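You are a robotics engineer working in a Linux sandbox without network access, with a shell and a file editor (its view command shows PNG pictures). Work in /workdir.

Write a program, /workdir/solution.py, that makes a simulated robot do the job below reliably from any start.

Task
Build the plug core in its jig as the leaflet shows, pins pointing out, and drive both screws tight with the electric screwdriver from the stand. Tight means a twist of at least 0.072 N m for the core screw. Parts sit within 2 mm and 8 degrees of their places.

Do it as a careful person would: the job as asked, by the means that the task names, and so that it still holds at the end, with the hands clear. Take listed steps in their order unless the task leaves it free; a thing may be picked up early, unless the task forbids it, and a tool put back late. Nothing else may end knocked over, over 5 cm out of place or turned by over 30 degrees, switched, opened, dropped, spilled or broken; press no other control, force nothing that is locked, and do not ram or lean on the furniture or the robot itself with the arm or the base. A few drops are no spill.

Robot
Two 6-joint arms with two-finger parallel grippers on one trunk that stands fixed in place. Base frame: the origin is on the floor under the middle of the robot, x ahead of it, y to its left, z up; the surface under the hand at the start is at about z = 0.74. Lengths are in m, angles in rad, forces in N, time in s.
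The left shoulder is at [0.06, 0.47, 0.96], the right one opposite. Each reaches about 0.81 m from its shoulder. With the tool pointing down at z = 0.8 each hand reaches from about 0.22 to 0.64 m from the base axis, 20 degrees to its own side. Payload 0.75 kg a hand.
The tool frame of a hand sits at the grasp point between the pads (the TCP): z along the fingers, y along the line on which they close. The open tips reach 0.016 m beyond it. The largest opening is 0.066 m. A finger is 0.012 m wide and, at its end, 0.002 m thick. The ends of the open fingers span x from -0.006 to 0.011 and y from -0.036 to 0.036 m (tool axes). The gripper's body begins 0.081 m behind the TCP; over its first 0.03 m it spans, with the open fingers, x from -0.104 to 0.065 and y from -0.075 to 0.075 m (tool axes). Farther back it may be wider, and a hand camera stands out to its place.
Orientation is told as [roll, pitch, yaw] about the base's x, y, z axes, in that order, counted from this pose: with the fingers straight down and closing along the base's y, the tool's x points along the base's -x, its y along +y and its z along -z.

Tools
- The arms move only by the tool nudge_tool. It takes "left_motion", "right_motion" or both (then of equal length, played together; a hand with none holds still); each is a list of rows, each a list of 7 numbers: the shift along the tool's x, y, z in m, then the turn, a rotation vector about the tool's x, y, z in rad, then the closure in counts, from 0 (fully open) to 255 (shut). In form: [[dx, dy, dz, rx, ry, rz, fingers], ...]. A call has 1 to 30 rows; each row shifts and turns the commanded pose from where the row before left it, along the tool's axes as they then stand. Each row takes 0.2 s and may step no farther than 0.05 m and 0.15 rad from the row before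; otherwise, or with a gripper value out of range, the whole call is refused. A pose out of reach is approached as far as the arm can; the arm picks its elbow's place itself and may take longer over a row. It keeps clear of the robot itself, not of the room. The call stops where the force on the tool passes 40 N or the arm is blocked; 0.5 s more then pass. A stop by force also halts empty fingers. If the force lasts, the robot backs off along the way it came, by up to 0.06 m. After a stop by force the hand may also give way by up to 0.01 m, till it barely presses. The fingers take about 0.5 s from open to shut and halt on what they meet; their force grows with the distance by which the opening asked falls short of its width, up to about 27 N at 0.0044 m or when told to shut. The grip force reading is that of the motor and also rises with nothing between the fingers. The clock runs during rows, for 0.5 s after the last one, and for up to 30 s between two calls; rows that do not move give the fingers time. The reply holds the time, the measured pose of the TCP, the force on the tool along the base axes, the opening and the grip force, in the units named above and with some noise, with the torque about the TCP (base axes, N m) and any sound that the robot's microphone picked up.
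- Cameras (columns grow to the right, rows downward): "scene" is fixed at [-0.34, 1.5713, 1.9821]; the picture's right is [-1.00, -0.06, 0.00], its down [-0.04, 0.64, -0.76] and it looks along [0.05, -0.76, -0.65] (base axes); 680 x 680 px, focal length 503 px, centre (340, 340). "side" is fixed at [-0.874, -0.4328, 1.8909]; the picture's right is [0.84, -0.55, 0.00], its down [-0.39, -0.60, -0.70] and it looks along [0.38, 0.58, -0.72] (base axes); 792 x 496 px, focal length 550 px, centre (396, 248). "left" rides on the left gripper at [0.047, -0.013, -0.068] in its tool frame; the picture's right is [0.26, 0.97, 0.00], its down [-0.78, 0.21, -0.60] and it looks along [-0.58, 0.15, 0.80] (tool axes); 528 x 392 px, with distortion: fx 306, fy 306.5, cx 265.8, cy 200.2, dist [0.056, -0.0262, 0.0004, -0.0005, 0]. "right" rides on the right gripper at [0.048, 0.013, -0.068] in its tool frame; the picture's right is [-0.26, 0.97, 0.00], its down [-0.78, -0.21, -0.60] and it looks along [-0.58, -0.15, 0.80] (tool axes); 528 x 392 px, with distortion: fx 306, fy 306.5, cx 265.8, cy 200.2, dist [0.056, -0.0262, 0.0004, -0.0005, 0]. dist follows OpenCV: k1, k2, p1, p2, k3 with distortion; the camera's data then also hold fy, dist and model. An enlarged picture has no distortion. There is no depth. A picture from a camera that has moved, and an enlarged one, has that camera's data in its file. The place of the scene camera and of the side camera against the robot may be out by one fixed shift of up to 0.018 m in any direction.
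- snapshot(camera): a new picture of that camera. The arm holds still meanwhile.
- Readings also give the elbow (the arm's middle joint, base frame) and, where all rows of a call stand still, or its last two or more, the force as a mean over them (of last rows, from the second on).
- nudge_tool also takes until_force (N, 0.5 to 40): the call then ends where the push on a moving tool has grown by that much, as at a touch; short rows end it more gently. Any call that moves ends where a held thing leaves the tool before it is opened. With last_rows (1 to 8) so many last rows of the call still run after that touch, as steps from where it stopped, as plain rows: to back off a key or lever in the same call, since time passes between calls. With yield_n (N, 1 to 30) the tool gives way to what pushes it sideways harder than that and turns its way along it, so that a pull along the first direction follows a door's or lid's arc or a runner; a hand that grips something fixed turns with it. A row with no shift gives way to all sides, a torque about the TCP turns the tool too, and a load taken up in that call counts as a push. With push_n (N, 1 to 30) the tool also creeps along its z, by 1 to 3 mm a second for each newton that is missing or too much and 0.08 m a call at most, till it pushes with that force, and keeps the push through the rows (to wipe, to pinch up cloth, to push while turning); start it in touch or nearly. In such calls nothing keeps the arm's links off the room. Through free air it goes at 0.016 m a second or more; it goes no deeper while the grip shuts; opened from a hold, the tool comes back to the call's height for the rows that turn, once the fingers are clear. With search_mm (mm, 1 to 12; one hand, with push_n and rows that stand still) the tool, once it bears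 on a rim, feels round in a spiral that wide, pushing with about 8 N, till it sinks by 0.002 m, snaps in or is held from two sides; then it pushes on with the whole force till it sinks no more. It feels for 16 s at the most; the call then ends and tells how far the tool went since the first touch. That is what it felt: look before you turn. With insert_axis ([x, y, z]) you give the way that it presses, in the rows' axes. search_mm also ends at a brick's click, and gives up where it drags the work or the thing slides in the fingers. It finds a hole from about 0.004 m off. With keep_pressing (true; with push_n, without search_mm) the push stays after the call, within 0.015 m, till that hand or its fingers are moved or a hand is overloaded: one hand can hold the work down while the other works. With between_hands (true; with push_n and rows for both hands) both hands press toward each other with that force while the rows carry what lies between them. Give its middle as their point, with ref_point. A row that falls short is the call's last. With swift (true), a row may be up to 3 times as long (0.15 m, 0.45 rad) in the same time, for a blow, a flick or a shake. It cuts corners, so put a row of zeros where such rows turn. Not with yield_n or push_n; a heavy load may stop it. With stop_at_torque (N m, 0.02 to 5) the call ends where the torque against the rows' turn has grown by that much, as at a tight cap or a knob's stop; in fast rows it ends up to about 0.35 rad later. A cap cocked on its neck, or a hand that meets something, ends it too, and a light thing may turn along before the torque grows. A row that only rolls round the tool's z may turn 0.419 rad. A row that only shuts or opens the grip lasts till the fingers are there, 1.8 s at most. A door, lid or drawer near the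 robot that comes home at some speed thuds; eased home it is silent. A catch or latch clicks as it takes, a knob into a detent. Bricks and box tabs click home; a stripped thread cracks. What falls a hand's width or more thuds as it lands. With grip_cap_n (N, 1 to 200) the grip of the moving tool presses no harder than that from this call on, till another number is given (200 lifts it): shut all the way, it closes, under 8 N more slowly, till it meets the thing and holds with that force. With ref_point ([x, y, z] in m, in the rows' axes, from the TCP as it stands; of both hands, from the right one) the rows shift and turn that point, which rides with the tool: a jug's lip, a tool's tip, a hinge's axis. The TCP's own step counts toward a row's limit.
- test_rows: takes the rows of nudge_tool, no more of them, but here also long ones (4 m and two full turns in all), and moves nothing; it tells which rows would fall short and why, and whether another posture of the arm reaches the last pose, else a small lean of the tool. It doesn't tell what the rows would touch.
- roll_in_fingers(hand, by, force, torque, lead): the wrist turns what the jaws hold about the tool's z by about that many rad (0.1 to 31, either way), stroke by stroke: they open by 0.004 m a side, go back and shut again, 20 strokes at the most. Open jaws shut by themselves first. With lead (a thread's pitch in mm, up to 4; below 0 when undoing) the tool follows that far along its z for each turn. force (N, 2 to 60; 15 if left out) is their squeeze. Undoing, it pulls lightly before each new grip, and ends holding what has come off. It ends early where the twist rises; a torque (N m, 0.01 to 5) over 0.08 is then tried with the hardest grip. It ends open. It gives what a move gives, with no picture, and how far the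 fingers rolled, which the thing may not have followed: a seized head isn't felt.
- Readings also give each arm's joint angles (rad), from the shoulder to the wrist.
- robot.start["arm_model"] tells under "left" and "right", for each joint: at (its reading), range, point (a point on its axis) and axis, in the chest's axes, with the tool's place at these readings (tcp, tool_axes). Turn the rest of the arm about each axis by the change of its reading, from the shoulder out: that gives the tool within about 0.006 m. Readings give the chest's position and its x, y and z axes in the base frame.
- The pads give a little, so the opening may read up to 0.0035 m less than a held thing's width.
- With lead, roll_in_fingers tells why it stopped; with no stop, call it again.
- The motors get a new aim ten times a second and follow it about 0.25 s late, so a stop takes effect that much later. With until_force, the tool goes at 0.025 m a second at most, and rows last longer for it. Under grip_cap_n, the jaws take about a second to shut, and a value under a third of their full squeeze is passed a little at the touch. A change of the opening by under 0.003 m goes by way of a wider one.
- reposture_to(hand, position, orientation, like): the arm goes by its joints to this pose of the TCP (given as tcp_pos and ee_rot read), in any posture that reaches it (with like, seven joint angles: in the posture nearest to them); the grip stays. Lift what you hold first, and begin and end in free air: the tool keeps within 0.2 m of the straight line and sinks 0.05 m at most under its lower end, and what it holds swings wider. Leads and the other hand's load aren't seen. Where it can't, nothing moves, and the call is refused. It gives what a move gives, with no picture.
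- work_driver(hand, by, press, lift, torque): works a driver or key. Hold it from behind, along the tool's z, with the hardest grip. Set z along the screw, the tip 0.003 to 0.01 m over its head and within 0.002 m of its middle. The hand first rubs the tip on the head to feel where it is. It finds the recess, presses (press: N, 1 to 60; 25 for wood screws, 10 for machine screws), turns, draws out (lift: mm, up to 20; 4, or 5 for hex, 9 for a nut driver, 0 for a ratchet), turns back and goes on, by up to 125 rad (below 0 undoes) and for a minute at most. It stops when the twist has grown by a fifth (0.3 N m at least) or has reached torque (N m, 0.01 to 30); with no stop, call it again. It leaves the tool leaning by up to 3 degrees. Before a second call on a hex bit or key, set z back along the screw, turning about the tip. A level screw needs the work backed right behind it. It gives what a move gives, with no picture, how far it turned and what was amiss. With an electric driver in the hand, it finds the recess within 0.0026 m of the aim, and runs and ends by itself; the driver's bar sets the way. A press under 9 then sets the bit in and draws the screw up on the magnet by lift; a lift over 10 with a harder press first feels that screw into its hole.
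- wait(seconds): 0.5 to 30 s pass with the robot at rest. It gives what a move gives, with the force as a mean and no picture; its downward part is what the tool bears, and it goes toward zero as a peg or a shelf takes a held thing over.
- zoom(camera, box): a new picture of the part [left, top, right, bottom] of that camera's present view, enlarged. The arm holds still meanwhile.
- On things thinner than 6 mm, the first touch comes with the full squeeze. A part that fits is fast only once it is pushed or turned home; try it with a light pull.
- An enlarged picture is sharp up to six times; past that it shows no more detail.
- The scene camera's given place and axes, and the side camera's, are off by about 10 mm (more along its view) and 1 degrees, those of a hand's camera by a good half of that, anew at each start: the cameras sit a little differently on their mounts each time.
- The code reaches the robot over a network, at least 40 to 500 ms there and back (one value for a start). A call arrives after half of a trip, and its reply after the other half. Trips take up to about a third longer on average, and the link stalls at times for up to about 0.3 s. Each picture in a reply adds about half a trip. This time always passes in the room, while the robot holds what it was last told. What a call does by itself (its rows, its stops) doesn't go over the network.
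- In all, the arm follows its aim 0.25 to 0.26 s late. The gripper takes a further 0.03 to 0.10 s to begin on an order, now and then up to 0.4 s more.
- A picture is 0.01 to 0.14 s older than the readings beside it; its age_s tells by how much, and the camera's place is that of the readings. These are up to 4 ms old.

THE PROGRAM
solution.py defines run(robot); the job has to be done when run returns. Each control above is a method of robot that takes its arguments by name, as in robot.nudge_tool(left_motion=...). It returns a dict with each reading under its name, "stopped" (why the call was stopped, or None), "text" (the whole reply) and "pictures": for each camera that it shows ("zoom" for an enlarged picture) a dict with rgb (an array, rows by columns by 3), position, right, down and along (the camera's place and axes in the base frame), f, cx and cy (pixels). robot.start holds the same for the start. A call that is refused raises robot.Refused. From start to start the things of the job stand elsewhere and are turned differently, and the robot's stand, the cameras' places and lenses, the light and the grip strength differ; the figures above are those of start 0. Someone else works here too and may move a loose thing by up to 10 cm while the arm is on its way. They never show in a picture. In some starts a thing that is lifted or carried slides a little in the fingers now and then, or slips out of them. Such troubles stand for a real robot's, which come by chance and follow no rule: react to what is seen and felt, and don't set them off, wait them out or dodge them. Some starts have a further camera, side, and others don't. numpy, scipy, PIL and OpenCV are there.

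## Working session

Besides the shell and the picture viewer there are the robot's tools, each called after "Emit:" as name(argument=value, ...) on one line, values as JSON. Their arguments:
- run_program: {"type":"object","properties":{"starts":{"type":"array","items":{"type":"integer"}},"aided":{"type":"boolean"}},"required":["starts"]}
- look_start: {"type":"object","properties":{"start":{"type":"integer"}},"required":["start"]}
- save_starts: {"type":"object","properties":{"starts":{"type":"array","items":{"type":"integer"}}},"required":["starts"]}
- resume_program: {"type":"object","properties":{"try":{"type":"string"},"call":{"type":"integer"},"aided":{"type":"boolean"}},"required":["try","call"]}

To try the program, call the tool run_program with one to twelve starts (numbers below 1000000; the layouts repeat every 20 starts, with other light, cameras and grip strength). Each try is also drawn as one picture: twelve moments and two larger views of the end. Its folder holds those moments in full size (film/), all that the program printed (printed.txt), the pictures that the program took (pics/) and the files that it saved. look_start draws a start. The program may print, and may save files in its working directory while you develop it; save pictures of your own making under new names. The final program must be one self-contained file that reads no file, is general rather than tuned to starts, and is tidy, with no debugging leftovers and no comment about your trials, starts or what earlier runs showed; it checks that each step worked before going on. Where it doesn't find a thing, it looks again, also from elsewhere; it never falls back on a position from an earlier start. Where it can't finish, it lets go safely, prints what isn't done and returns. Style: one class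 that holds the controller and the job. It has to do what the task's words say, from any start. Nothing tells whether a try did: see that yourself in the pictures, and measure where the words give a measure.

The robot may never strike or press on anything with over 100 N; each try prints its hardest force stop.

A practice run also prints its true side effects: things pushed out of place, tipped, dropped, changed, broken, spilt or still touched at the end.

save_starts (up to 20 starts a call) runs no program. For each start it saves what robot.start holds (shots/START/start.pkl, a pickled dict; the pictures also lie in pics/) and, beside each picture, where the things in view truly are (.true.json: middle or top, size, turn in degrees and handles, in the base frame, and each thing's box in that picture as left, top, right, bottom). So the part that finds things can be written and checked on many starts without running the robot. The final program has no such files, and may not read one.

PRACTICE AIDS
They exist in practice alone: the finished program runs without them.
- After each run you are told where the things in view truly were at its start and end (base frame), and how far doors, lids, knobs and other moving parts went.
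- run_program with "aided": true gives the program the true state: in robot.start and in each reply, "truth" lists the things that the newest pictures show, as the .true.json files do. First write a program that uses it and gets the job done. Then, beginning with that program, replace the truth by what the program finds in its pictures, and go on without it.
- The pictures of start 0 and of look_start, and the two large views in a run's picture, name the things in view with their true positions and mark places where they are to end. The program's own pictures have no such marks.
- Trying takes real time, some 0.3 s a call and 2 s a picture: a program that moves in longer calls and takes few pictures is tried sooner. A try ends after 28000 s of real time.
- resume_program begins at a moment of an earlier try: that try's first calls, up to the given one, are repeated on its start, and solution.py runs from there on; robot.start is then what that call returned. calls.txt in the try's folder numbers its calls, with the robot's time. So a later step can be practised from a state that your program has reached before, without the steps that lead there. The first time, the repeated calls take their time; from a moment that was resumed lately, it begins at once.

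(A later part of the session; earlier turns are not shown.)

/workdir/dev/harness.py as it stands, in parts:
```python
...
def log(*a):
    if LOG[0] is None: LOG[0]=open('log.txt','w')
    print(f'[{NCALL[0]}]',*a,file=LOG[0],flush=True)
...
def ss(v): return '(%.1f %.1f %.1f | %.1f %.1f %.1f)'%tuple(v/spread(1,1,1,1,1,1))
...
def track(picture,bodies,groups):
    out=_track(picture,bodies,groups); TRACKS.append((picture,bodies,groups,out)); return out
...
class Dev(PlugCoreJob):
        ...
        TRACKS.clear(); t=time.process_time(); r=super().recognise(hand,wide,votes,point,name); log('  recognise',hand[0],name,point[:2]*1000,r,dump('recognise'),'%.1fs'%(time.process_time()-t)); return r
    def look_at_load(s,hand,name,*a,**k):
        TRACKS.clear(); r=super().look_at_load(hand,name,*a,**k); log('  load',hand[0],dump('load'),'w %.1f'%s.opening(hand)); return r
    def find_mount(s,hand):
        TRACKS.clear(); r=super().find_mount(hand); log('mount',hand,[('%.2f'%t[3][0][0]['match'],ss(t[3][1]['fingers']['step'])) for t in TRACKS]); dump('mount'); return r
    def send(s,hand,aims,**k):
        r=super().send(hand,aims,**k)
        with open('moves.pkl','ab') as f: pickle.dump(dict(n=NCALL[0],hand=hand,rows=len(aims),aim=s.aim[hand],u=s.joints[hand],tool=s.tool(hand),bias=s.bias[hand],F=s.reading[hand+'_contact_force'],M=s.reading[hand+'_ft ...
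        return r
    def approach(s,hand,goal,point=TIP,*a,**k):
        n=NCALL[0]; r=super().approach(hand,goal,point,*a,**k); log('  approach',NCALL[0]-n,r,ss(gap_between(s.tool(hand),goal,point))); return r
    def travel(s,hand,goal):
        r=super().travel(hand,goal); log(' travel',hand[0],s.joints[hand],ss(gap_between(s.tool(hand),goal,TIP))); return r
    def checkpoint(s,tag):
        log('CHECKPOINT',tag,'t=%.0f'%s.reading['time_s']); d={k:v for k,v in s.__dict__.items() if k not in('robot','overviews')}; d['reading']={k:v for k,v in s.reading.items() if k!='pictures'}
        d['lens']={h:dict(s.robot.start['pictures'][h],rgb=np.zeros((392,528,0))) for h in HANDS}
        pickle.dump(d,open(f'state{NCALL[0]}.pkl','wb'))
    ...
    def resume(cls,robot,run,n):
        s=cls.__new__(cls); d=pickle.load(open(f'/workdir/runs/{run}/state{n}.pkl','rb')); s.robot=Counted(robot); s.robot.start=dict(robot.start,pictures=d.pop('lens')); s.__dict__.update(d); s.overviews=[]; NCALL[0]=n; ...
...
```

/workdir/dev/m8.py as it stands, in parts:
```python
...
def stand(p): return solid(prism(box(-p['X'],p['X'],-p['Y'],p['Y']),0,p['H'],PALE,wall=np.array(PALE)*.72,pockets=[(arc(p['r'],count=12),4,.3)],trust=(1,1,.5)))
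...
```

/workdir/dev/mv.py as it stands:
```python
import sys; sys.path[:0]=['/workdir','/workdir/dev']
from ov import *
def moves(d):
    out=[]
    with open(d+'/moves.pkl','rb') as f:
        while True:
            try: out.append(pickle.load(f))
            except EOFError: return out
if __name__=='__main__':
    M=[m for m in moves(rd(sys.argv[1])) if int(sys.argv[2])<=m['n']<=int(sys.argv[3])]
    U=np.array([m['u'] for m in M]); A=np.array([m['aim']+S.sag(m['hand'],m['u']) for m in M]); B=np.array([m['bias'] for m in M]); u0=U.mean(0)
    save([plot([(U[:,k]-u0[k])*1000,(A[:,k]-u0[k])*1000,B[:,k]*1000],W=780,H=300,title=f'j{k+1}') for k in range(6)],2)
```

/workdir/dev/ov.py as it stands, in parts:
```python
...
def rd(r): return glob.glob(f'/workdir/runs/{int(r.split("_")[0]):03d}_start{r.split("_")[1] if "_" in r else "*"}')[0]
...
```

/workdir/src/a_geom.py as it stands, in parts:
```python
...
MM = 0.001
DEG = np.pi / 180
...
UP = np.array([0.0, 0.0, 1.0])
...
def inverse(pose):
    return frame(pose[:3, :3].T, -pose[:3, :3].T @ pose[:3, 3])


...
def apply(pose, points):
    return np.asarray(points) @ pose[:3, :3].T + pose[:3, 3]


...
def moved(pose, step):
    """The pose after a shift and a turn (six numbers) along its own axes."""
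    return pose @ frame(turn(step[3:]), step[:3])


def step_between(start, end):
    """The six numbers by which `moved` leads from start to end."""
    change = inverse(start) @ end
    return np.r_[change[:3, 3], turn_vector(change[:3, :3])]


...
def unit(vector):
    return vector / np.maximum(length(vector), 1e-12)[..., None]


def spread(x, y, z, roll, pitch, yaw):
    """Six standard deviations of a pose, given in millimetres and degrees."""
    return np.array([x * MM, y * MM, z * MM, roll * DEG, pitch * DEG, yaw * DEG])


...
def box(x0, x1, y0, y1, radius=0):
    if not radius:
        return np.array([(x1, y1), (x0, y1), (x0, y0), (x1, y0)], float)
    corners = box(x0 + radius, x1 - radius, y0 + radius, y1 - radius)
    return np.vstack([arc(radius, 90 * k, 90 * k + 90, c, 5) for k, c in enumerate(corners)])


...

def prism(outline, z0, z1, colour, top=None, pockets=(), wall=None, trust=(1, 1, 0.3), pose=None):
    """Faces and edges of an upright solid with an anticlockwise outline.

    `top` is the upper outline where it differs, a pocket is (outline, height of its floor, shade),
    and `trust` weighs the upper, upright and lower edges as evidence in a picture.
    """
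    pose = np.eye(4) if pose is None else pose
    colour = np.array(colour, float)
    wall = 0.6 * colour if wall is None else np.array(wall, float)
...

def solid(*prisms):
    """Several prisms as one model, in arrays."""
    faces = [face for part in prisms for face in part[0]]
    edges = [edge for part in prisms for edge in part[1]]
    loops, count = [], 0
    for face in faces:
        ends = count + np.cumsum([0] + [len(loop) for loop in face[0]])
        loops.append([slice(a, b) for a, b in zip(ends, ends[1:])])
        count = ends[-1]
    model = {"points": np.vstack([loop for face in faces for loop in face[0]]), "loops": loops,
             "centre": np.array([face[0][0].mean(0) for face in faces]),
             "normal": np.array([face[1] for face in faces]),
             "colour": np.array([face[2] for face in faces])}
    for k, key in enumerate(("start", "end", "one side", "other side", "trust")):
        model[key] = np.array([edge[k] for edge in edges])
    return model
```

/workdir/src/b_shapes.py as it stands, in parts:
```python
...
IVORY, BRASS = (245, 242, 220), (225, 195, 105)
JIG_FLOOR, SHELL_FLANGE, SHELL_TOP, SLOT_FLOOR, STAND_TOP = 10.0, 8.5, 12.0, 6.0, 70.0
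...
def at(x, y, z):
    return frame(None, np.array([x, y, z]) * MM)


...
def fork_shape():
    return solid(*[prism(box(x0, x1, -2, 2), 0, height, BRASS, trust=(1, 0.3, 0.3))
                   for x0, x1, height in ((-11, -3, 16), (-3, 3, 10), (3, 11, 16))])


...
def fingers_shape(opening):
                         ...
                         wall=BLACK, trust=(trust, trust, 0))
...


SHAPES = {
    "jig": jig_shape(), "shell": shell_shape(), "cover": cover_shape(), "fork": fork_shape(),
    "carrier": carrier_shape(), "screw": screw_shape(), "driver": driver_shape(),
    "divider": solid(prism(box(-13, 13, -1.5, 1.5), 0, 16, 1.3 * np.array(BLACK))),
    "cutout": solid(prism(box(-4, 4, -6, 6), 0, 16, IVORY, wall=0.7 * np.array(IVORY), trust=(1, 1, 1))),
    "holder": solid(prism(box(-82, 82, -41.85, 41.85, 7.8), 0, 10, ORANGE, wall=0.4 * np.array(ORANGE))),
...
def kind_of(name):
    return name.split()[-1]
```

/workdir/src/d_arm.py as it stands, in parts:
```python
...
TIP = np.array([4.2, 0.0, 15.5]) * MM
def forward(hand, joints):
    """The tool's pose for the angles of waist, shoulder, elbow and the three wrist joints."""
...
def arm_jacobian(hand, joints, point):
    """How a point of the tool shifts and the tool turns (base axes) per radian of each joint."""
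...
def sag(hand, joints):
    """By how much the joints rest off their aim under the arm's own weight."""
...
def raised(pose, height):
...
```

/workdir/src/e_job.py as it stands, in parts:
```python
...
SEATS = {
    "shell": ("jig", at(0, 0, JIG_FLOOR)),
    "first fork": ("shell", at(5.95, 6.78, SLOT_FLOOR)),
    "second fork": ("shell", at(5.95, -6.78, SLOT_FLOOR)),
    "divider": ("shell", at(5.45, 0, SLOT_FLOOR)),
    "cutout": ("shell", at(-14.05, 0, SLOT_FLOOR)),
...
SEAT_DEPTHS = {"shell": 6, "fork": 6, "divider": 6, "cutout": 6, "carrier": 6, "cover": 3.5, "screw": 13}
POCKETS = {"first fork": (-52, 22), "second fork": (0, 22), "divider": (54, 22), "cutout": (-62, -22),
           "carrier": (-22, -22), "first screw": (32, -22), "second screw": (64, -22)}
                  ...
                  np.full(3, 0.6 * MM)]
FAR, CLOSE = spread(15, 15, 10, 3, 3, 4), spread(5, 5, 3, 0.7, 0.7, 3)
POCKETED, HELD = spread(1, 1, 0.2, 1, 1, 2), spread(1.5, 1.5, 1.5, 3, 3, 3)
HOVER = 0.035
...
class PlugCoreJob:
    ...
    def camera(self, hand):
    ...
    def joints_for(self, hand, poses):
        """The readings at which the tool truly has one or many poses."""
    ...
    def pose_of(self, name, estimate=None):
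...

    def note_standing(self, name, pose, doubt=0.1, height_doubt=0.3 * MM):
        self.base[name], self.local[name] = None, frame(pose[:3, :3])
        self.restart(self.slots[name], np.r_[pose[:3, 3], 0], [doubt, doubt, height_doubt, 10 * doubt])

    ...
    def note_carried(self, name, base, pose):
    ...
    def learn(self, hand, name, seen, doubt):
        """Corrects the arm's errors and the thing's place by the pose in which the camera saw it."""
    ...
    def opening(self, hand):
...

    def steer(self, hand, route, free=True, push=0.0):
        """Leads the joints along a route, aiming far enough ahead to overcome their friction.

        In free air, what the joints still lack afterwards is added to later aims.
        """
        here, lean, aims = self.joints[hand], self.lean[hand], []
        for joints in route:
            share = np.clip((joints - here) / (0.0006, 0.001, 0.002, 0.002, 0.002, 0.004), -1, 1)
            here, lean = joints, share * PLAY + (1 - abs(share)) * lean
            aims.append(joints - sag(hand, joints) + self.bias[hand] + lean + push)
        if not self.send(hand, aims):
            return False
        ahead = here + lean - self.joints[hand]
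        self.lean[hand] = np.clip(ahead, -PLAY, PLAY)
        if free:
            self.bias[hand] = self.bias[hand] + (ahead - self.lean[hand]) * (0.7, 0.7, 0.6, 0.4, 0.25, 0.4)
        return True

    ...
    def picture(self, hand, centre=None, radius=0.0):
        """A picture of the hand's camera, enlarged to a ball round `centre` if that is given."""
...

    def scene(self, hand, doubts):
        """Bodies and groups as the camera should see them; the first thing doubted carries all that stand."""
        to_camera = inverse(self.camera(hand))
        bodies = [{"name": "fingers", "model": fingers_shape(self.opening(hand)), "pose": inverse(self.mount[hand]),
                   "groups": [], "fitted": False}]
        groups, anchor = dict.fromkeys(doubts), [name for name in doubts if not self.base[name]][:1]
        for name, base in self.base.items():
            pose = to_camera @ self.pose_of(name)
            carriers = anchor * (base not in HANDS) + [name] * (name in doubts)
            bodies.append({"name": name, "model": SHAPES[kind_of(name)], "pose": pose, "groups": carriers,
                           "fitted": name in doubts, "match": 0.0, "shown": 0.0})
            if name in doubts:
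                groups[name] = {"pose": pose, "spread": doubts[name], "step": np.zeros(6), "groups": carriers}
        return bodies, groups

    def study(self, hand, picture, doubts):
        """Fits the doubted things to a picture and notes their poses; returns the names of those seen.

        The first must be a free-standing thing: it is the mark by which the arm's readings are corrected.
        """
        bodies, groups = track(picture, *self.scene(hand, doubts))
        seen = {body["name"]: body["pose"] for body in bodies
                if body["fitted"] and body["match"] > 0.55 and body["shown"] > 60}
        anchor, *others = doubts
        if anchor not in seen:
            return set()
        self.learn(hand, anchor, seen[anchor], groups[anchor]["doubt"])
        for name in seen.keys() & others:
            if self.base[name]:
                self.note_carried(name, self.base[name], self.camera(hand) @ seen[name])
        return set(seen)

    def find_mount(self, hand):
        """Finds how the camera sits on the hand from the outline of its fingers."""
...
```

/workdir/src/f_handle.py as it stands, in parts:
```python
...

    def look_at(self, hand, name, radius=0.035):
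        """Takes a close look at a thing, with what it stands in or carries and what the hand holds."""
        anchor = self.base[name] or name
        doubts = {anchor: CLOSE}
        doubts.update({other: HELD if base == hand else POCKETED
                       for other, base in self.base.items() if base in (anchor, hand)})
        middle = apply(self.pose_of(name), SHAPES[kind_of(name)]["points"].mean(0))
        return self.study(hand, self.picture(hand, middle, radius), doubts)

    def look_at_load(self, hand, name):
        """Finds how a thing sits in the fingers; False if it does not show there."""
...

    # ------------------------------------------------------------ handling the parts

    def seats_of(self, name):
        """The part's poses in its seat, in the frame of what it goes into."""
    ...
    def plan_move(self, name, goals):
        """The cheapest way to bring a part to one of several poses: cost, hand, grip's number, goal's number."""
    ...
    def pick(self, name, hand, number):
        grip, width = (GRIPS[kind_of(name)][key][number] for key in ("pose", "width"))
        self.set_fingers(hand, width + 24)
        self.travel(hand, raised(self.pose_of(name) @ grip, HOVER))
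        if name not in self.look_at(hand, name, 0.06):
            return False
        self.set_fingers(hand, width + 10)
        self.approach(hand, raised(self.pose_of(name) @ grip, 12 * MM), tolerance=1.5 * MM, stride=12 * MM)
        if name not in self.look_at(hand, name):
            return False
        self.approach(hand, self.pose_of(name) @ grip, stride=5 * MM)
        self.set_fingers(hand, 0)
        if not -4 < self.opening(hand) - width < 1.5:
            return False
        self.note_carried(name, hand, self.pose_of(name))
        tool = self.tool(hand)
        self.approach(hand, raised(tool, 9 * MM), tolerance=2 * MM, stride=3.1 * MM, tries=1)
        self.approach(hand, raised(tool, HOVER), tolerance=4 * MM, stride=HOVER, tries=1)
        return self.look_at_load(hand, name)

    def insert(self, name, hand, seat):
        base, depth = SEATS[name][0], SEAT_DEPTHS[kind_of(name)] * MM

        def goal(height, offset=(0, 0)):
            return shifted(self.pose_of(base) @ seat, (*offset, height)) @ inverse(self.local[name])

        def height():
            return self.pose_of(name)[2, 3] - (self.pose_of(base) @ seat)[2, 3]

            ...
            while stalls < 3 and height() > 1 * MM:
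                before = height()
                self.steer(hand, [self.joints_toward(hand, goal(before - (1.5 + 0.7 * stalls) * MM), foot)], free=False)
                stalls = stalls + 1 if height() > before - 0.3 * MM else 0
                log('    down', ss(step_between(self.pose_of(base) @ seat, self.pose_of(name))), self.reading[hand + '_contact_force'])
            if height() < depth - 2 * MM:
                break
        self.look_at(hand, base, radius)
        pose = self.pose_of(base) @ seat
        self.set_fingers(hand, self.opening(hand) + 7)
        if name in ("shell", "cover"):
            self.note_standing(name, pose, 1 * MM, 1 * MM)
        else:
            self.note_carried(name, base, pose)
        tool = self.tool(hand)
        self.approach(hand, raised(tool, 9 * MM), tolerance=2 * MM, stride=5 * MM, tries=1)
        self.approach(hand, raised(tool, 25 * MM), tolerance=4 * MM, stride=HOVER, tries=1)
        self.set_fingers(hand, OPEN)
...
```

View /workdir/v/m.png

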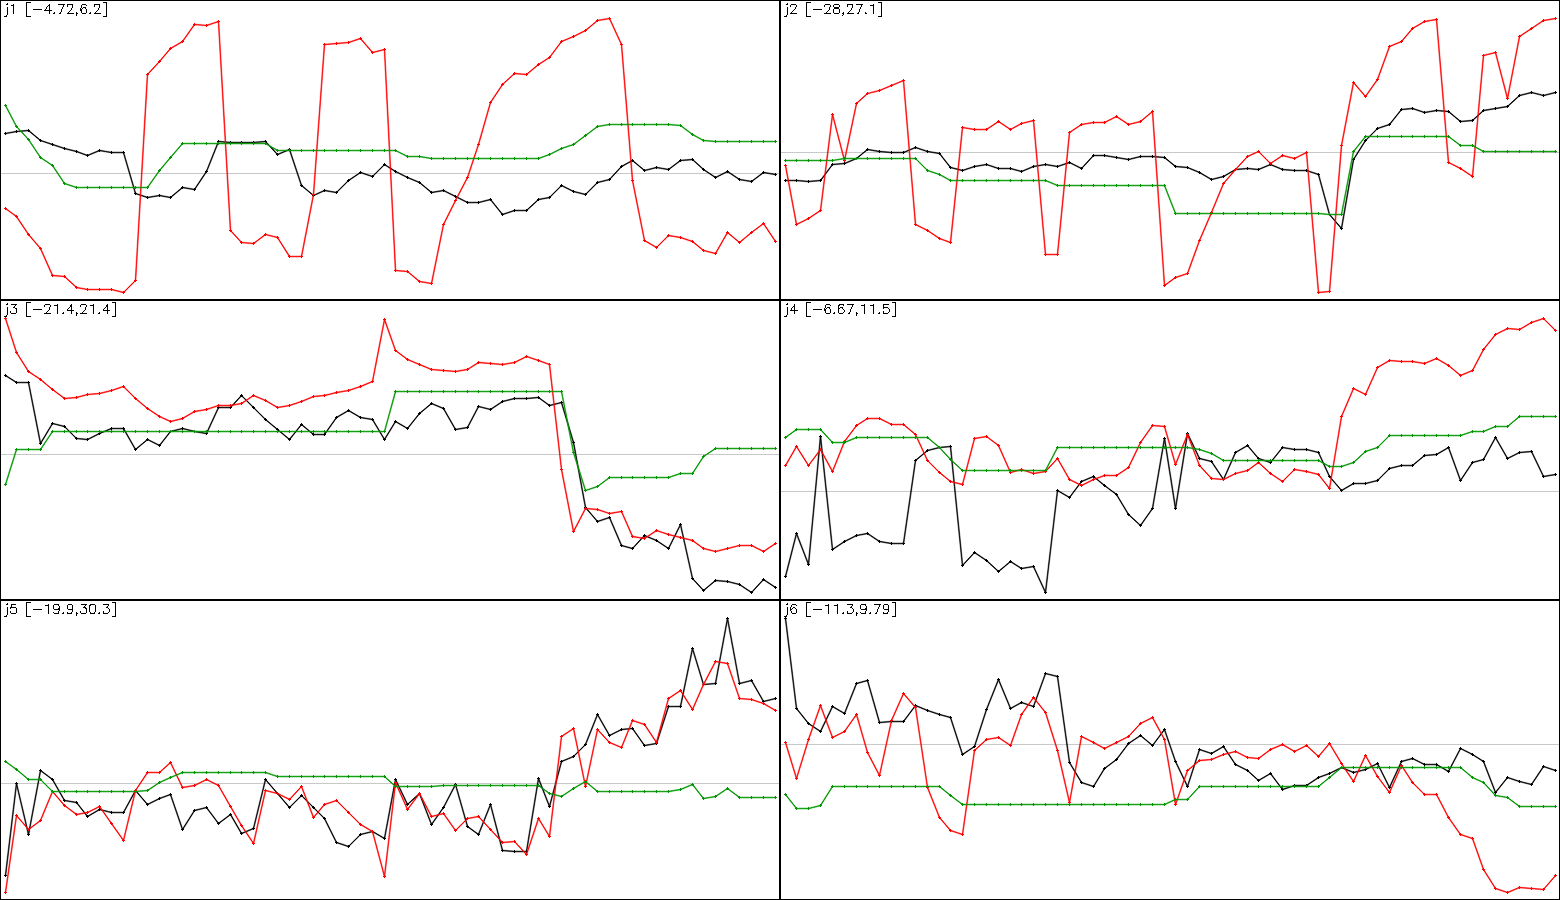

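```bash
cd /workdir && python - <<'E'
p='src/a_geom.py'; s=open(p).read()
a=s.index('def prism('); b=s.index('def solid(')
s=s[:a]+'''def inset(outline, distance):
    inward = unit(np.roll(outline, -1, 0) - outline)[:, ::-1] * (-1, 1)
    before = np.roll(inward, 1, 0)
    return outline + distance * (inward + before) / (1 + np.sum(inward * before, 1))[:, None]


def prism(outline, z0, z1, colour, top=None, pockets=(), wall=None, trust=(1, 1, 0.3), pose=None, bevel=0):
    """Faces and edges of an upright solid with an anticlockwise outline.

    `top` is the upper outline where it differs, a pocket is (outline, height of its floor, shade),
    and `trust` weighs the upper, upright and lower edges as evidence in a picture.
    """
    pose = np.eye(4) if pose is None else pose
    colour = np.array(colour, float)
    wall = 0.6 * colour if wall is None else np.array(wall, float)
    axis = pose[:3, 2]
    faces, edges = [], []

    def ring(points, z):
        return apply(pose, np.c_[points, np.full(len(points), z)] * MM)

    def add_walls(rings, shades, weights):
        count = len(rings[0])
        bands = [unit(np.cross(np.roll(high, -1, 0) - low, high - np.roll(low, -1, 0)))
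                 for low, high in zip(rings, rings[1:])]
        normals = [[-axis] * count, *bands, [axis] * count]
        for (k, low), i in itertools.product(enumerate(rings), range(count)):
            j = (i + 1) % count
            edges.append((low[i], low[j], normals[k][i], normals[k + 1][i], weights[2 * (2 * k < len(rings))]))
            if k < len(bands):
                high = rings[k + 1]
                faces.append(([np.array([low[i], low[j], high[j], high[i]])], bands[k][i], shades[k]))
                edges.append((low[i], high[i], bands[k][i - 1], bands[k][i], weights[1]))

    rings, shades = [ring(outline, z0 + bevel), ring(outline if top is None else top, z1 - bevel)], [wall]
    if bevel:
        rings, shades = [ring(inset(outline, bevel), z0), *rings, ring(inset(outline, bevel), z1)], [wall, wall, colour]
    add_walls(rings, shades, trust)
    lid = [rings[-1]]
    for rim, floor, shade in pockets:
        lid.append(ring(rim[::-1], z1))
        add_walls([ring(rim[::-1], floor), lid[-1]], [shade * colour], (trust[0], 0, 0))
        faces.append(([ring(rim, floor)], axis, shade * colour))
    faces += [(lid, axis, colour), (rings[:1], -axis, wall)]
    return faces, [edge for edge in edges if edge[4] > 0]


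'''+s[b:]
open(p,'w').write(s)
p='src/b_shapes.py'; s=open(p).read()
s=s.replace('''    return solid(*[prism(box(x0, x1, -2, 2), 0, height, BRASS, trust=(1, 0.3, 0.3))
                   for x0, x1, height in ((-11, -3, 16), (-3, 3, 10), (3, 11, 16))])''','''    prongs = [prism(box(x, x + 7.9, -2, 2), 10, 16, BRASS, trust=(0.6, 0.3, 0), bevel=0.5) for x in (-11, 3.1)]
    return solid(prism(box(-11, 11, -2, 2), 0, 11.2, BRASS, trust=(0.6, 0.6, 1), bevel=0.4), *prongs)''')
open(p,'w').write(s)

p='src/e_job.py'; s=open(p).read()
a=s.index('    def scene('); b=s.index('    def find_mount(')
s=s[:a]+'''    def scene(self, hand, doubts):
        """Bodies and groups as the camera should see them; a free-standing thing doubted carries all that stand."""
        to_camera = inverse(self.camera(hand))
        bodies = [{"name": "fingers", "model": fingers_shape(self.opening(hand)), "pose": inverse(self.mount[hand]),
                   "groups": [], "fitted": False}]
        groups, anchor = dict.fromkeys(doubts), [name for name in doubts if not self.base[name]]
        for name in self.base:
            pose, stack = to_camera @ self.pose_of(name), self.stack_under(name)
            carriers = [other for other in doubts if other in stack or other in anchor and hand not in stack]
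            bodies.append({"name": name, "model": SHAPES[kind_of(name)], "pose": pose, "groups": carriers,
                           "fitted": name in doubts, "match": 0.0, "shown": 0.0})
            if name in doubts:
                groups[name] = {"pose": pose, "spread": doubts[name], "step": np.zeros(6), "groups": carriers}
        return bodies, groups

    def study(self, hand, picture, doubts):
        """Fits the doubted things to a picture and notes their poses; returns the names of those seen.

        If the first is a free-standing thing, it is the mark by which the arm's readings are corrected.
        """
        bodies, groups = track(picture, *self.scene(hand, doubts))
        seen = {body["name"] for body in bodies if body["fitted"] and body["match"] > 0.55 and body["shown"] > 60}
        for name, group in groups.items():
            base = self.base[name]
            if not base and name not in seen:
                return set()
            if not base:
                self.learn(hand, name, group["pose"], group["doubt"])
            elif name in seen:
                self.local[name] = (self.mount[hand] if base == hand else inverse(groups[base]["pose"])) @ group["pose"]
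        return seen

'''+s[b:]
s=s.replace('''    def note_standing(''','''    def stack_under(self, name):
        """The thing and all that bears it, from the bottom up."""
        return [*self.stack_under(self.base[name]), name] if self.base.get(name) else [name]

    def note_standing(''')
s=s.replace('''FAR, CLOSE = spread(15, 15, 10, 3, 3, 4), spread(5, 5, 3, 0.7, 0.7, 3)
POCKETED, HELD = spread(1, 1, 0.2, 1, 1, 2), spread(1.5, 1.5, 1.5, 3, 3, 3)''','''FAR, CLOSE = spread(15, 15, 10, 3, 3, 4), spread(5, 5, 2, 0.2, 0.2, 3)
POCKETED, HELD = spread(0.7, 0.7, 0.003, 0.01, 0.01, 2), spread(1.5, 1.5, 1, 2, 2, 2)''')
s=s.replace('''    def steer(self, hand, route, free=True, push=0.0):''','''    def steer(self, hand, route, free=True, extra=0.0):''')
s=s.replace('''self.bias[hand] + lean + push)
        if not self.send(hand, aims):''','''self.bias[hand] + lean)
        if not self.send(hand, np.array(aims) + extra):''')
open(p,'w').write(s)

p='src/f_handle.py'; s=open(p).read()
a=s.index('    def look_at('); b=s.index('    # ------------------------------------------------------------ handling')
s=s[:a]+'''    def look_at(self, hand, name, radius=0.035):
        """Takes a close look at a thing, with what it stands in or carries and what the hand holds."""
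        bottoms = (self.stack_under(name)[0], hand)
        stacks = sorted((self.stack_under(other) for other in self.base), key=len)
        doubts = {stack[-1]: HELD if hand in stack else POCKETED if stack[1:] else CLOSE
                  for stack in stacks if stack[0] in bottoms}
        middle = apply(self.pose_of(name), SHAPES[kind_of(name)]["points"].mean(0))
        return self.study(hand, self.picture(hand, middle, radius), doubts)

'''+s[b:]
s=s.replace('''        return self.look_at_load(hand, name)''','''        return name in self.look_at(hand, name, 0.6 * size_of(name) + 0.008)''')
a=s.index('    def insert('); b=s.index('        pose = self.pose_of(base) @ seat\n        self.set_fingers')
s=s[:a]+'''    def stir(self, hand, poses, radii):
        """Leads the tool through poses while the wrist circles its tip by the given radii."""
        angles = 1.15 * np.arange(len(poses))
        sideways = np.linalg.pinv(arm_jacobian(hand, self.joints[hand], TIP)[[0, 1, 5], 3:], 0.05)[:, :2]
        circles = np.c_[np.cos(angles), np.sin(angles)] * np.array(radii)[:, None] @ sideways.T
        return self.steer(hand, self.joints_for(hand, np.array(poses)), False, np.pad(circles, ((0, 0), (3, 0))))

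    def feel_in(self, name, hand, seat, depth, corner, dip=0.6, amp=1.0, press=2.5):
        """Sets the held part on its seat, one corner first, and works it in under a light push."""
        sides = np.array(FOOTPRINTS[kind_of(name)])
        tilt = np.cross(UP, np.r_[np.minimum(dip / sides, 6 * DEG) * corner, 0])

        def pose(slide, height, lean):
            return moved(seat, np.r_[slide * corner * MM, height * MM, lean * tilt]) @ inverse(self.local[name])

        def height():
            return (self.pose_of(name)[2, 3] - seat[2, 3]) / MM

        self.approach(hand, pose(-0.7, depth + 2.5, 1), self.local[name][:3, 3], tolerance=1 * MM, tries=4)
        rows = np.arange(22)
        course = [np.interp(rows, (0, 4, 14, 19), marks) for marks in
                  ((-0.7, -0.7, 1.5, 0), (depth + 1, depth - press, depth - press - 0.5, depth - press - 1), (1, 1, 0.8, 0))]
        self.stir(hand, [pose(*row) for row in zip(*course)], np.interp(rows, (3, 6, 18, 21), (0, amp, amp, 0)) * MM)
        log('    felt', ss(step_between(seat, self.pose_of(name))), self.reading[hand + '_contact_force'])
        if height() > depth - 1.3:
            return False
        self.stir(hand, [pose(0, level, 0) for level in np.linspace(height() - 1, -0.5, 6)], [0.5 * MM] * 5 + [0])
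        log('    home', ss(step_between(seat, self.pose_of(name))), self.reading[hand + '_contact_force'])
        return height() < depth / 2

    def line_up(self, name, hand, seat):
        base, depth = SEATS[name][0], SEAT_DEPTHS[kind_of(name)]

        def goal(height):
            return raised(self.pose_of(base) @ seat, height) @ inverse(self.local[name])

        self.travel(hand, goal(HOVER))
        if not {base, name} <= self.look_at(hand, base, 0.06):
            return False
        self.approach(hand, goal((depth + 12) * MM), self.local[name][:3, 3], tolerance=1.5 * MM, stride=HOVER)
        if not {base, name} <= self.look_at(hand, base, 0.05 if base == "jig" else 0.035):
            return False
        return True

    def insert(self, name, hand, seat):
        base, depth = SEATS[name][0], SEAT_DEPTHS[kind_of(name)]
        if not self.line_up(name, hand, seat):
            return False
        for corner in np.array([(1, 1), (-1, -1), (1, -1), (-1, 1)]):
            if self.feel_in(name, hand, self.pose_of(base) @ seat, depth, corner):
                break
        else:
            return False
        self.look_at(hand, base)
'''+s[b:]
open(p,'w').write(s)
p='src/b_shapes.py'; s=open(p).read()
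s=s.rstrip()+'''


def size_of(name):
    return np.ptp(SHAPES[kind_of(name)]["points"], axis=0).max()


'''
open(p,'w').write(s)
p='src/e_job.py'; s=open(p).read()
s=s.replace('POCKETS = {','''FOOTPRINTS = {"shell": (50, 50), "fork": (22, 4), "divider": (26, 3), "cutout": (8, 12), "carrier": (11, 17),
              "cover": (50, 50), "screw": (8, 8)}
POCKETS = {''')
open(p,'w').write(s)
p='/workdir/dev/harness.py'; s=open(p).read()
a=s.index('    def look_at_load'); b=s.index('    def find_mount')
s=s[:a]+s[b:]
open(p,'w').write(s)
E
cat > dev/t3.py <<'E'
def run(robot):
    j=Dev.resume(robot,'012_start3',97); j.note_carried('shell','jig',j.pose_of('shell')); j.local['shell'][2,3]=JIG_FLOOR*MM
    name='first fork'; seats=j.seats_of(name)
    cost,hand,grip,goal=j.plan_move(name,[j.pose_of('shell')@s for s in seats]); seat=seats[goal]
    assert j.pick(name,hand,grip); assert j.line_up(name,hand,seat); j.checkpoint('lined')
    rng=np.random.default_rng(0)
    for k in range(16):
        off=rng.normal(0,.6,2)*(k>1); dip=(.6,0)[k%2]; c=rng.choice([-1,1],2)
        ok=j.feel_in(name,hand,j.pose_of('shell')@seat@at(*off,0),6,c,dip=dip); log('TRY',off,c,dip,ok)
        j.approach(hand,raised(j.pose_of('shell')@seat,11*MM)@inverse(j.local[name]),tolerance=2*MM,stride=6*MM,tries=2)
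        if k%2: j.look_at(hand,'shell')
E
./mk t3
```

```text
(no output)
```

Emit:
resume_program(try="012_start3", call=97)

```text
start 3: the program ran to its end; ended at 333 s after 180 calls; force stops 24, the hardest at 57 N; side effects: hc contact0 is still touched; picture: runs/013_start3/film.png
truly, at the start (base frame, m): core shell middle [0.394, 0.273, 0.75], turned -95.0 degrees; core cover middle [0.379, 0.154, 0.752], turned -170.0 degrees; thermal cutout middle [0.465, 0.01, 0.748], turned 13.0 degrees; prong carrier middle [0.304, -0.173, 0.752], turned -83.0 degrees; electric cross screwdriver middle [0.439, -0.18, 0.899], turned -90.0 degrees; shell tray middle [0.39, 0.227, 0.747], turned -95.0 degrees; core leaflet middle [0.635, -0.005, 0.873], turned -89.0 degrees; core parts holder middle [0.328, -0.183, 0.745], turned -83.0 degrees
truly, at the end (base frame, m): core shell middle [0.37, 0.035, 0.758], turned -90.0 degrees; core cover middle [0.379, 0.154, 0.752], turned -170.0 degrees; contact fork middle [0.377, 0.032, 0.784], turned -92.0 degrees; thermal cutout middle [0.465, 0.01, 0.748], turned 13.0 degrees; prong carrier middle [0.304, -0.174, 0.752], turned -84.0 degrees; shell tray middle [0.39, 0.227, 0.747], turned -95.0 degrees; core parts holder middle [0.327, -0.185, 0.745], turned -83.0 degrees; electric cross screwdriver middle [0.439, -0.18, 0.899], turned -90.0 degrees; core leaflet middle [0.635, -0.005, 0.873], turned -89.0 degrees; rocker switch middle [0.275, 0.565, 0.765], turned -90.0 degrees; cord inlet middle [0.275, 0.508, 0.755], turned -90.0 degrees; safety shutter middle [0.34, 0.507, 0.75], turned -90.0 degrees; safety shutter middle [0.34, 0.565, 0.75], turned -90.0 degrees; surge module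 middle [0.275, 0.623, 0.754], turned -90.0 degrees; strip parts tray middle [0.345, 0.565, 0.747], turned -90.0 degrees; safety shutter middle [0.34, 0.623, 0.75], turned -90.0 degrees
```

```bash
cd /workdir; cut -c1-220 runs/013_start3/log.txt | grep -v approach
```

```text
[102]  travel r [ 0.98  0.65  1.67 -0.26  0.67 -2.08] (-1.2 2.0 0.8 | 0.2 0.1 0.1)
[103]   study r holder 1.00/835 (0.8 1.8 0.4 | -0.1 0.1 -0.3) first fork 0.96/215 (-0.1 0.1 -0.0 | -0.0 -0.0 0.3) second fork 0.86/225 (-0.6 0.3 -0.0 | -0.0 -0.0 0.4) carrier 0.82/295 (-0.4 -0.5 0.0 | -0.0 -0.0 -2.6)
[109]   study r holder 1.00/380 (0.4 0.4 0.1 | -0.1 -0.0 0.1) first fork 0.93/263 (0.1 0.0 -0.0 | -0.0 -0.0 -0.1) second fork 0.85/45 (0.3 -0.5 0.0 | 0.0 0.0 0.7) carrier 1.00/45 (0.1 -0.1 0.0 | 0.0 0.0 1.0)
[118]   study r first fork 0.70/528 (0.3 -2.2 -1.2 | -8.0 -1.8 0.1)
[119]  travel r [ 1.13  1.05  0.87 -0.36  1.03 -1.84] (-2.3 0.4 -4.8 | -0.1 0.4 -0.2)
[120]   study r jig 0.92/1085 (-0.3 -0.9 1.1 | -0.1 -0.1 -0.1) shell 0.89/1370 (0.0 -0.1 0.0 | -0.0 0.0 -0.4) first fork 0.77/355 (0.2 -0.9 -0.2 | -2.5 -0.6 -0.3)
[124]   study r jig 0.84/760 (1.2 0.5 1.4 | 0.1 -0.0 0.6) shell 0.89/2370 (-0.7 -0.0 -0.0 | 0.0 -0.0 -0.3) first fork 0.77/468 (0.2 -0.1 1.2 | -0.1 0.3 -0.2)
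[124] CHECKPOINT lined t=159
[127]     felt (2.6 1.8 -3.1 | 1.0 -4.4 -1.5) [-7.0, -1.9, 21.9]
[128]     home (2.6 1.8 -3.3 | 0.9 -4.6 -1.6) [-7.7, 0.2, 25.4]
[128] TRY [ 0. -0.] [-1 -1] 0.6 True
[134]     felt (7.1 1.6 -3.2 | 0.7 -5.4 -1.8) [-11.0, -10.1, 27.1]
[135]     home (7.3 1.5 -3.1 | 0.5 -5.4 -2.3) [-9.6, -7.7, 24.0]
[135] TRY [ 0. -0.] [1 1] 0 True
[139]   study r jig 0.79/807 (0.7 -0.1 0.5 | 0.0 -0.1 0.7) shell 0.81/2515 (0.2 0.5 -0.0 | 0.0 -0.0 -1.1)
[144]     felt (4.2 0.2 -3.8 | 0.4 -5.1 -1.4) [-11.1, -6.0, 27.3]
[145]     home (4.4 0.4 -3.6 | 0.9 -5.2 -1.4) [-11.6, -7.2, 27.5]
[145] TRY [0.78 0.57] [1 1] 0.6 True
[153]     felt (6.9 0.4 -3.9 | 0.5 -5.1 -2.2) [-13.5, -11.6, 29.6]
[154]     home (6.9 0.4 -3.8 | 0.5 -5.0 -2.1) [-11.0, -7.7, 26.6]
[154] TRY [-0.76 -0.37] [ 1 -1] 0 True
[158]   study r jig 0.81/797 (0.3 -0.1 1.7 | -0.1 -0.2 0.6) shell 0.71/2440 (-0.2 0.1 0.0 | 0.0 0.0 -0.2)
[161] STOPPED stopped in row 5 (right hand): the force on the tool passed its limit at 40 N (the readings are from after the stop); the commanded pose is now the measured one
[162]     felt (3.9 -2.2 -2.5 | -6.6 -4.8 -1.7) [-2.0, -3.4, -0.1]
[163] STOPPED stopped in row 5 (right hand): the force on the tool passed its limit at 43 N (the readings are from after the stop); the commanded pose is now the measured one
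[164]     home (3.6 4.1 -2.3 | 1.6 -6.8 -1.5) [-0.1, 0.9, -0.1]
[164] TRY [-1.4  -0.13] [1 1] 0.6 True
[168] STOPPED stopped in row 5 (right hand): the force on the tool passed its limit at 42 N (the readings are from after the stop); the commanded pose is now the measured one
[169]     felt (11.4 1.6 -1.3 | 1.9 -7.8 -1.4) [0.0, 1.3, 1.2]
[170] STOPPED stopped in row 4 (right hand): the force on the tool passed its limit at 49 N (the readings are from after the stop); the commanded pose is now the measured one
[171]     home (11.3 1.5 -1.2 | 2.0 -8.6 -2.0) [-1.2, 0.3, 2.2]
[171] TRY [-0.44 -0.33] [-1  1] 0 True
[175]   study r jig 0.80/890 (0.3 0.0 0.6 | -0.2 -0.2 0.4)
[179] STOPPED stopped in row 4 (right hand): the force on the tool passed its limit at 40 N (the readings are from after the stop); the commanded pose is now the measured one
[180]     felt (9.8 5.8 -1.3 | 10.8 -10.4 -0.8) [-1.1, 0.9, 0.8]
[181] STOPPED stopped in row 4 (right hand): the force on the tool passed its limit at 46 N (the readings are from after the stop); the commanded pose is now the measured one
[182]     home (9.5 5.6 -1.3 | 6.4 -9.9 -0.5) [0.9, 0.0, 0.4]
[182] TRY [0.25 0.63] [-1 -1] 0.6 True
[190] STOPPED stopped in row 7 (right hand): the force on the tool passed its limit at 40 N (the readings are from after the stop); the commanded pose is now the measured one
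[191]     felt (9.5 4.3 -2.8 | 2.3 -8.2 -1.9) [-0.1, 3.4, 1.4]
[192] STOPPED stopped in row 5 (right hand): the force on the tool passed its limit at 43 N (the readings are from after the stop); the commanded pose is now the measured one
[193]     home (9.4 4.5 -2.8 | 2.8 -8.0 -1.7) [1.5, 4.3, 1.0]
[193] TRY [ 0.82 -0.4 ] [1 1] 0 True
[197]   study r jig 0.83/880 (-0.0 -0.3 0.8 | -0.1 -0.4 -0.8)
[202] STOPPED stopped in row 5 (right hand): the force on the tool passed its limit at 41 N (the readings are from after the stop); the commanded pose is now the measured one
[203]     felt (6.4 1.6 -1.3 | -5.9 -6.8 -1.6) [-1.3, -2.0, -0.7]
[204] STOPPED stopped in row 5 (right hand): the force on the tool passed its limit at 49 N (the readings are from after the stop); the commanded pose is now the measured one
[205]     home (6.6 7.6 -1.0 | 2.4 -8.0 -2.0) [-0.4, -0.1, -0.3]
[205] TRY [0.54 0.06] [-1  1] 0.6 True
[213] STOPPED stopped in row 5 (right hand): the force on the tool passed its limit at 40 N (the readings are from after the stop); the commanded pose is now the measured one
[214]     felt (6.4 4.8 -2.6 | 2.5 -7.5 -1.7) [0.6, 4.0, 0.2]
[215] STOPPED stopped in row 5 (right hand): the force on the tool passed its limit at 42 N (the readings are from after the stop); the commanded pose is now the measured one
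[216]     home (6.2 5.0 -2.6 | 2.8 -7.7 -1.4) [-0.4, 0.6, -0.5]
[216] TRY [-0.55 -0.27] [1 1] 0 True
[220]   study r jig 0.79/875 (0.2 0.0 0.5 | -0.2 -0.1 0.4)
[222] STOPPED stopped in row 5 (right hand): the force on the tool passed its limit at 40 N (the readings are from after the stop); the commanded pose is now the measured one
[223]     felt (11.6 8.5 -0.7 | 11.0 -8.5 -1.1) [-0.1, 1.6, 0.7]
[224] STOPPED stopped in row 4 (right hand): the force on the tool passed its limit at 48 N (the readings are from after the stop); the commanded pose is now the measured one
[225]     home (11.4 6.2 -1.9 | 4.6 -9.0 -1.2) [0.0, 1.2, 0.9]
[225] TRY [-0.61 -0.13] [ 1 -1] 0.6 True
[230] STOPPED stopped in row 4 (right hand): the force on the tool passed its limit at 40 N (the readings are from after the stop); the commanded pose is now the measured one
[231]     felt (9.2 1.3 -1.6 | 2.1 -7.6 -0.7) [0.7, 2.0, 3.1]
[232] STOPPED stopped in row 4 (right hand): the force on the tool passed its limit at 47 N (the readings are from after the stop); the commanded pose is now the measured one
[233]     home (9.1 1.3 -1.5 | 2.3 -8.1 -1.4) [1.0, 2.0, 3.3]
[233] TRY [0.32 0.13] [-1 -1] 0 True
[237]   study r jig 0.80/897 (0.2 0.3 0.5 | -0.2 -0.1 0.4)
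[242] STOPPED stopped in row 4 (right hand): the force on the tool passed its limit at 45 N (the readings are from after the stop); the commanded pose is now the measured one
[243]     felt (6.4 -1.9 -2.7 | -6.2 -6.6 -1.3) [-0.1, -2.7, -0.8]
[244] STOPPED stopped in row 4 (right hand): the force on the tool passed its limit at 57 N (the readings are from after the stop); the commanded pose is now the measured one
[245]     home (6.9 1.9 -0.5 | 0.4 -8.1 -1.9) [-0.5, -1.5, 0.4]
[245] TRY [-0.39 -0.08] [-1  1] 0.6 True
[249] STOPPED stopped in row 5 (right hand): the force on the tool passed its limit at 41 N (the readings are from after the stop); the commanded pose is now the measured one
[250]     felt (12.3 4.7 -2.9 | 2.3 -8.2 -1.9) [0.4, 1.4, 1.6]
[251] STOPPED stopped in row 4 (right hand): the force on the tool passed its limit at 47 N (the readings are from after the stop); the commanded pose is now the measured one
[252]     home (12.4 4.7 -2.8 | 2.5 -8.6 -2.0) [-0.2, 1.6, 1.3]
[252] TRY [ 0.9  -0.76] [-1 -1] 0 True
[256]   study r jig 0.78/895 (0.2 -0.6 0.4 | -0.1 -0.3 -0.7)
[259] STOPPED stopped in row 6 (right hand): the force on the tool passed its limit at 40 N (the readings are from after the stop); the commanded pose is now the measured one
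[260]     felt (9.6 5.8 -2.1 | 11.3 -8.9 -0.8) [-1.5, 2.0, 1.1]
[261] STOPPED stopped in row 4 (right hand): the force on the tool passed its limit at 46 N (the readings are from after the stop); the commanded pose is now the measured one
[262]     home (9.6 4.7 -2.6 | 5.2 -9.3 -0.9) [-0.1, 0.4, 2.0]
[262] TRY [0.81 0.47] [ 1 -1] 0.6 True
[270] STOPPED stopped in row 6 (right hand): the force on the tool passed its limit at 40 N (the readings are from after the stop); the commanded pose is now the measured one
[271]     felt (9.9 4.0 -2.6 | 2.5 -8.0 -1.9) [0.0, 2.3, 0.6]
[272] STOPPED stopped in row 5 (right hand): the force on the tool passed its limit at 43 N (the readings are from after the stop); the commanded pose is now the measured one
[273]     home (9.8 4.1 -2.5 | 2.8 -8.3 -1.8) [0.0, 1.8, 1.1]
[273] TRY [-0.19  0.87] [1 1] 0 True
[277]   study r jig 0.76/905 (-0.2 -0.4 0.3 | 0.1 -0.2 -0.6)
```

```bash
cd /workdir && grep -n approach runs/013_start3/log.txt | head -12 | cut -c1-120; python - <<'E'
import sys; sys.path[:0]=['/workdir','/workdir/dev']
from mv import *
for m in moves(rd('13')):
    if 119<=m['n']<=136:
        a=S.forward('right',m['aim']+S.sag('right',m['u'])); u=S.forward('right',m['u'])
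        print(m['n'],m['rows'],'%.1f'%m['t'],(m['aim']+S.sag('right',m['u'])-m['u'])*1000,(a-u)[:3,3]*1000,m['F'],'%.1f'%m['w'])
E
sed -n 126,130p runs/013_start3/calls.txt | cut -c1-400; python dev/ov.py 13 118 124 139 277
```

```text
3:[108]   approach 4 True (-0.8 0.8 0.8 | -0.0 0.4 -0.0)
5:[112]   approach 3 True (-0.0 0.2 0.1 | -0.2 -0.1 0.3)
6:[116]   approach 3 True (0.5 1.5 0.8 | 0.4 -0.2 0.3)
7:[117]   approach 1 True (-0.2 -0.2 0.4 | 0.2 -0.2 0.1)
11:[123]   approach 3 True (-0.3 -0.6 0.6 | 0.1 0.5 0.2)
14:[126]   approach 2 True (-0.1 -0.6 -0.8 | 0.1 0.4 -0.3)
18:[131]   approach 3 True (0.3 1.1 2.0 | 0.0 -0.2 0.2)
19:[133]   approach 2 True (-0.7 -0.3 -0.2 | -0.5 0.1 -0.2)
23:[138]   approach 3 True (1.5 0.6 -0.8 | 0.1 -0.1 -0.0)
25:[143]   approach 4 False (-0.3 -1.0 -1.4 | -0.6 0.0 -0.2)
29:[148]   approach 3 True (-0.1 -0.4 -0.8 | -0.0 -0.2 0.2)
30:[152]   approach 4 True (0.1 0.5 0.3 | -0.2 -0.1 -0.3)
119 16 156.2 [ 7.07 12.99 -5.71  3.16 -1.78  7.88] [-4.06  2.51 -5.93] [-1.4, -4.5, 0.5] 20.8
121 1 157.4 [ 3.42  8.29 16.65 -1.28 -9.11  6.7 ] [-3.84 -3.09 -9.84] [0.0, 0.5, 0.1] 20.8
122 1 158.3 [-4.97 12.44  1.78  7.82  6.07  3.14] [ 0.08 -4.73 -8.49] [-0.9, 1.1, 0.5] 20.8
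123 1 159.2 [ -6.54 -12.41   2.66  13.63   0.08  -5.32] [ 1.79 -0.47  5.62] [1.3, 2.3, -0.4] 20.8
125 1 160.6 [ 5.69 11.67  9.59 -0.36  1.04  8.85] [-4.8  -3.06 -9.82] [-0.2, 0.0, 1.2] 20.8
126 1 161.5 [ 2.27 12.33  8.95 11.69  0.25  3.45] [ -4.64  -3.79 -10.85] [0.7, 0.8, 0.3] 20.8
127 22 166.8 [-44.75  50.97  18.5   24.02   2.51  -4.02] [ 11.62 -27.83 -36.6 ] [-7.0, -1.9, 21.9] 21.2
128 6 168.7 [-44.94  52.87  34.27  21.34  -7.18   0.83] [ 10.16 -31.07 -41.94] [-7.7, 0.2, 25.4] 21.2
129 1 169.8 [ -3.12 -12.9    7.     8.61   0.69  -1.85] [ 0.3  -0.66  4.83] [1.8, 3.7, -1.2] 21.2
130 1 170.7 [ -4.68 -15.97   6.98  13.43   0.14  -8.81] [ 0.62 -0.43  6.36] [1.2, 3.7, -1.7] 21.2
131 1 171.6 [ -3.47 -15.69   6.44   8.58   1.64  -7.5 ] [ 0.71 -0.51  6.63] [0.8, 2.8, -1.1] 21.2
132 1 172.5 [  7.11 -13.76   1.6    6.78   6.01  -5.21] [-4.09  2.82  7.01] [1.6, 3.0, -1.0] 21.2
133 1 173.4 [  7.15 -13.7    1.     7.87   5.57  -4.17] [-4.19  3.1   7.11] [1.4, 3.6, -1.2] 21.2
134 22 178.7 [-31.79  67.63  18.24  19.22 -12.48   0.44] [  5.09 -24.25 -45.43] [-11.0, -10.1, 27.1] 21.1
135 6 180.6 [-40.24  49.3   32.01  18.47 -22.51  -3.33] [  9.55 -25.32 -38.84] [-9.6, -7.7, 24.0] 21.1
136 1 181.7 [ -1.34 -21.26  14.59   8.09  -3.82  -4.11] [-0.72 -0.04  7.48] [2.3, 3.8, -0.9] 21.2
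126 161.5 s nudge_tool
127 166.8 s nudge_tool
128 168.7 s nudge_tool
129 169.8 s nudge_tool
130 170.7 s nudge_tool
```

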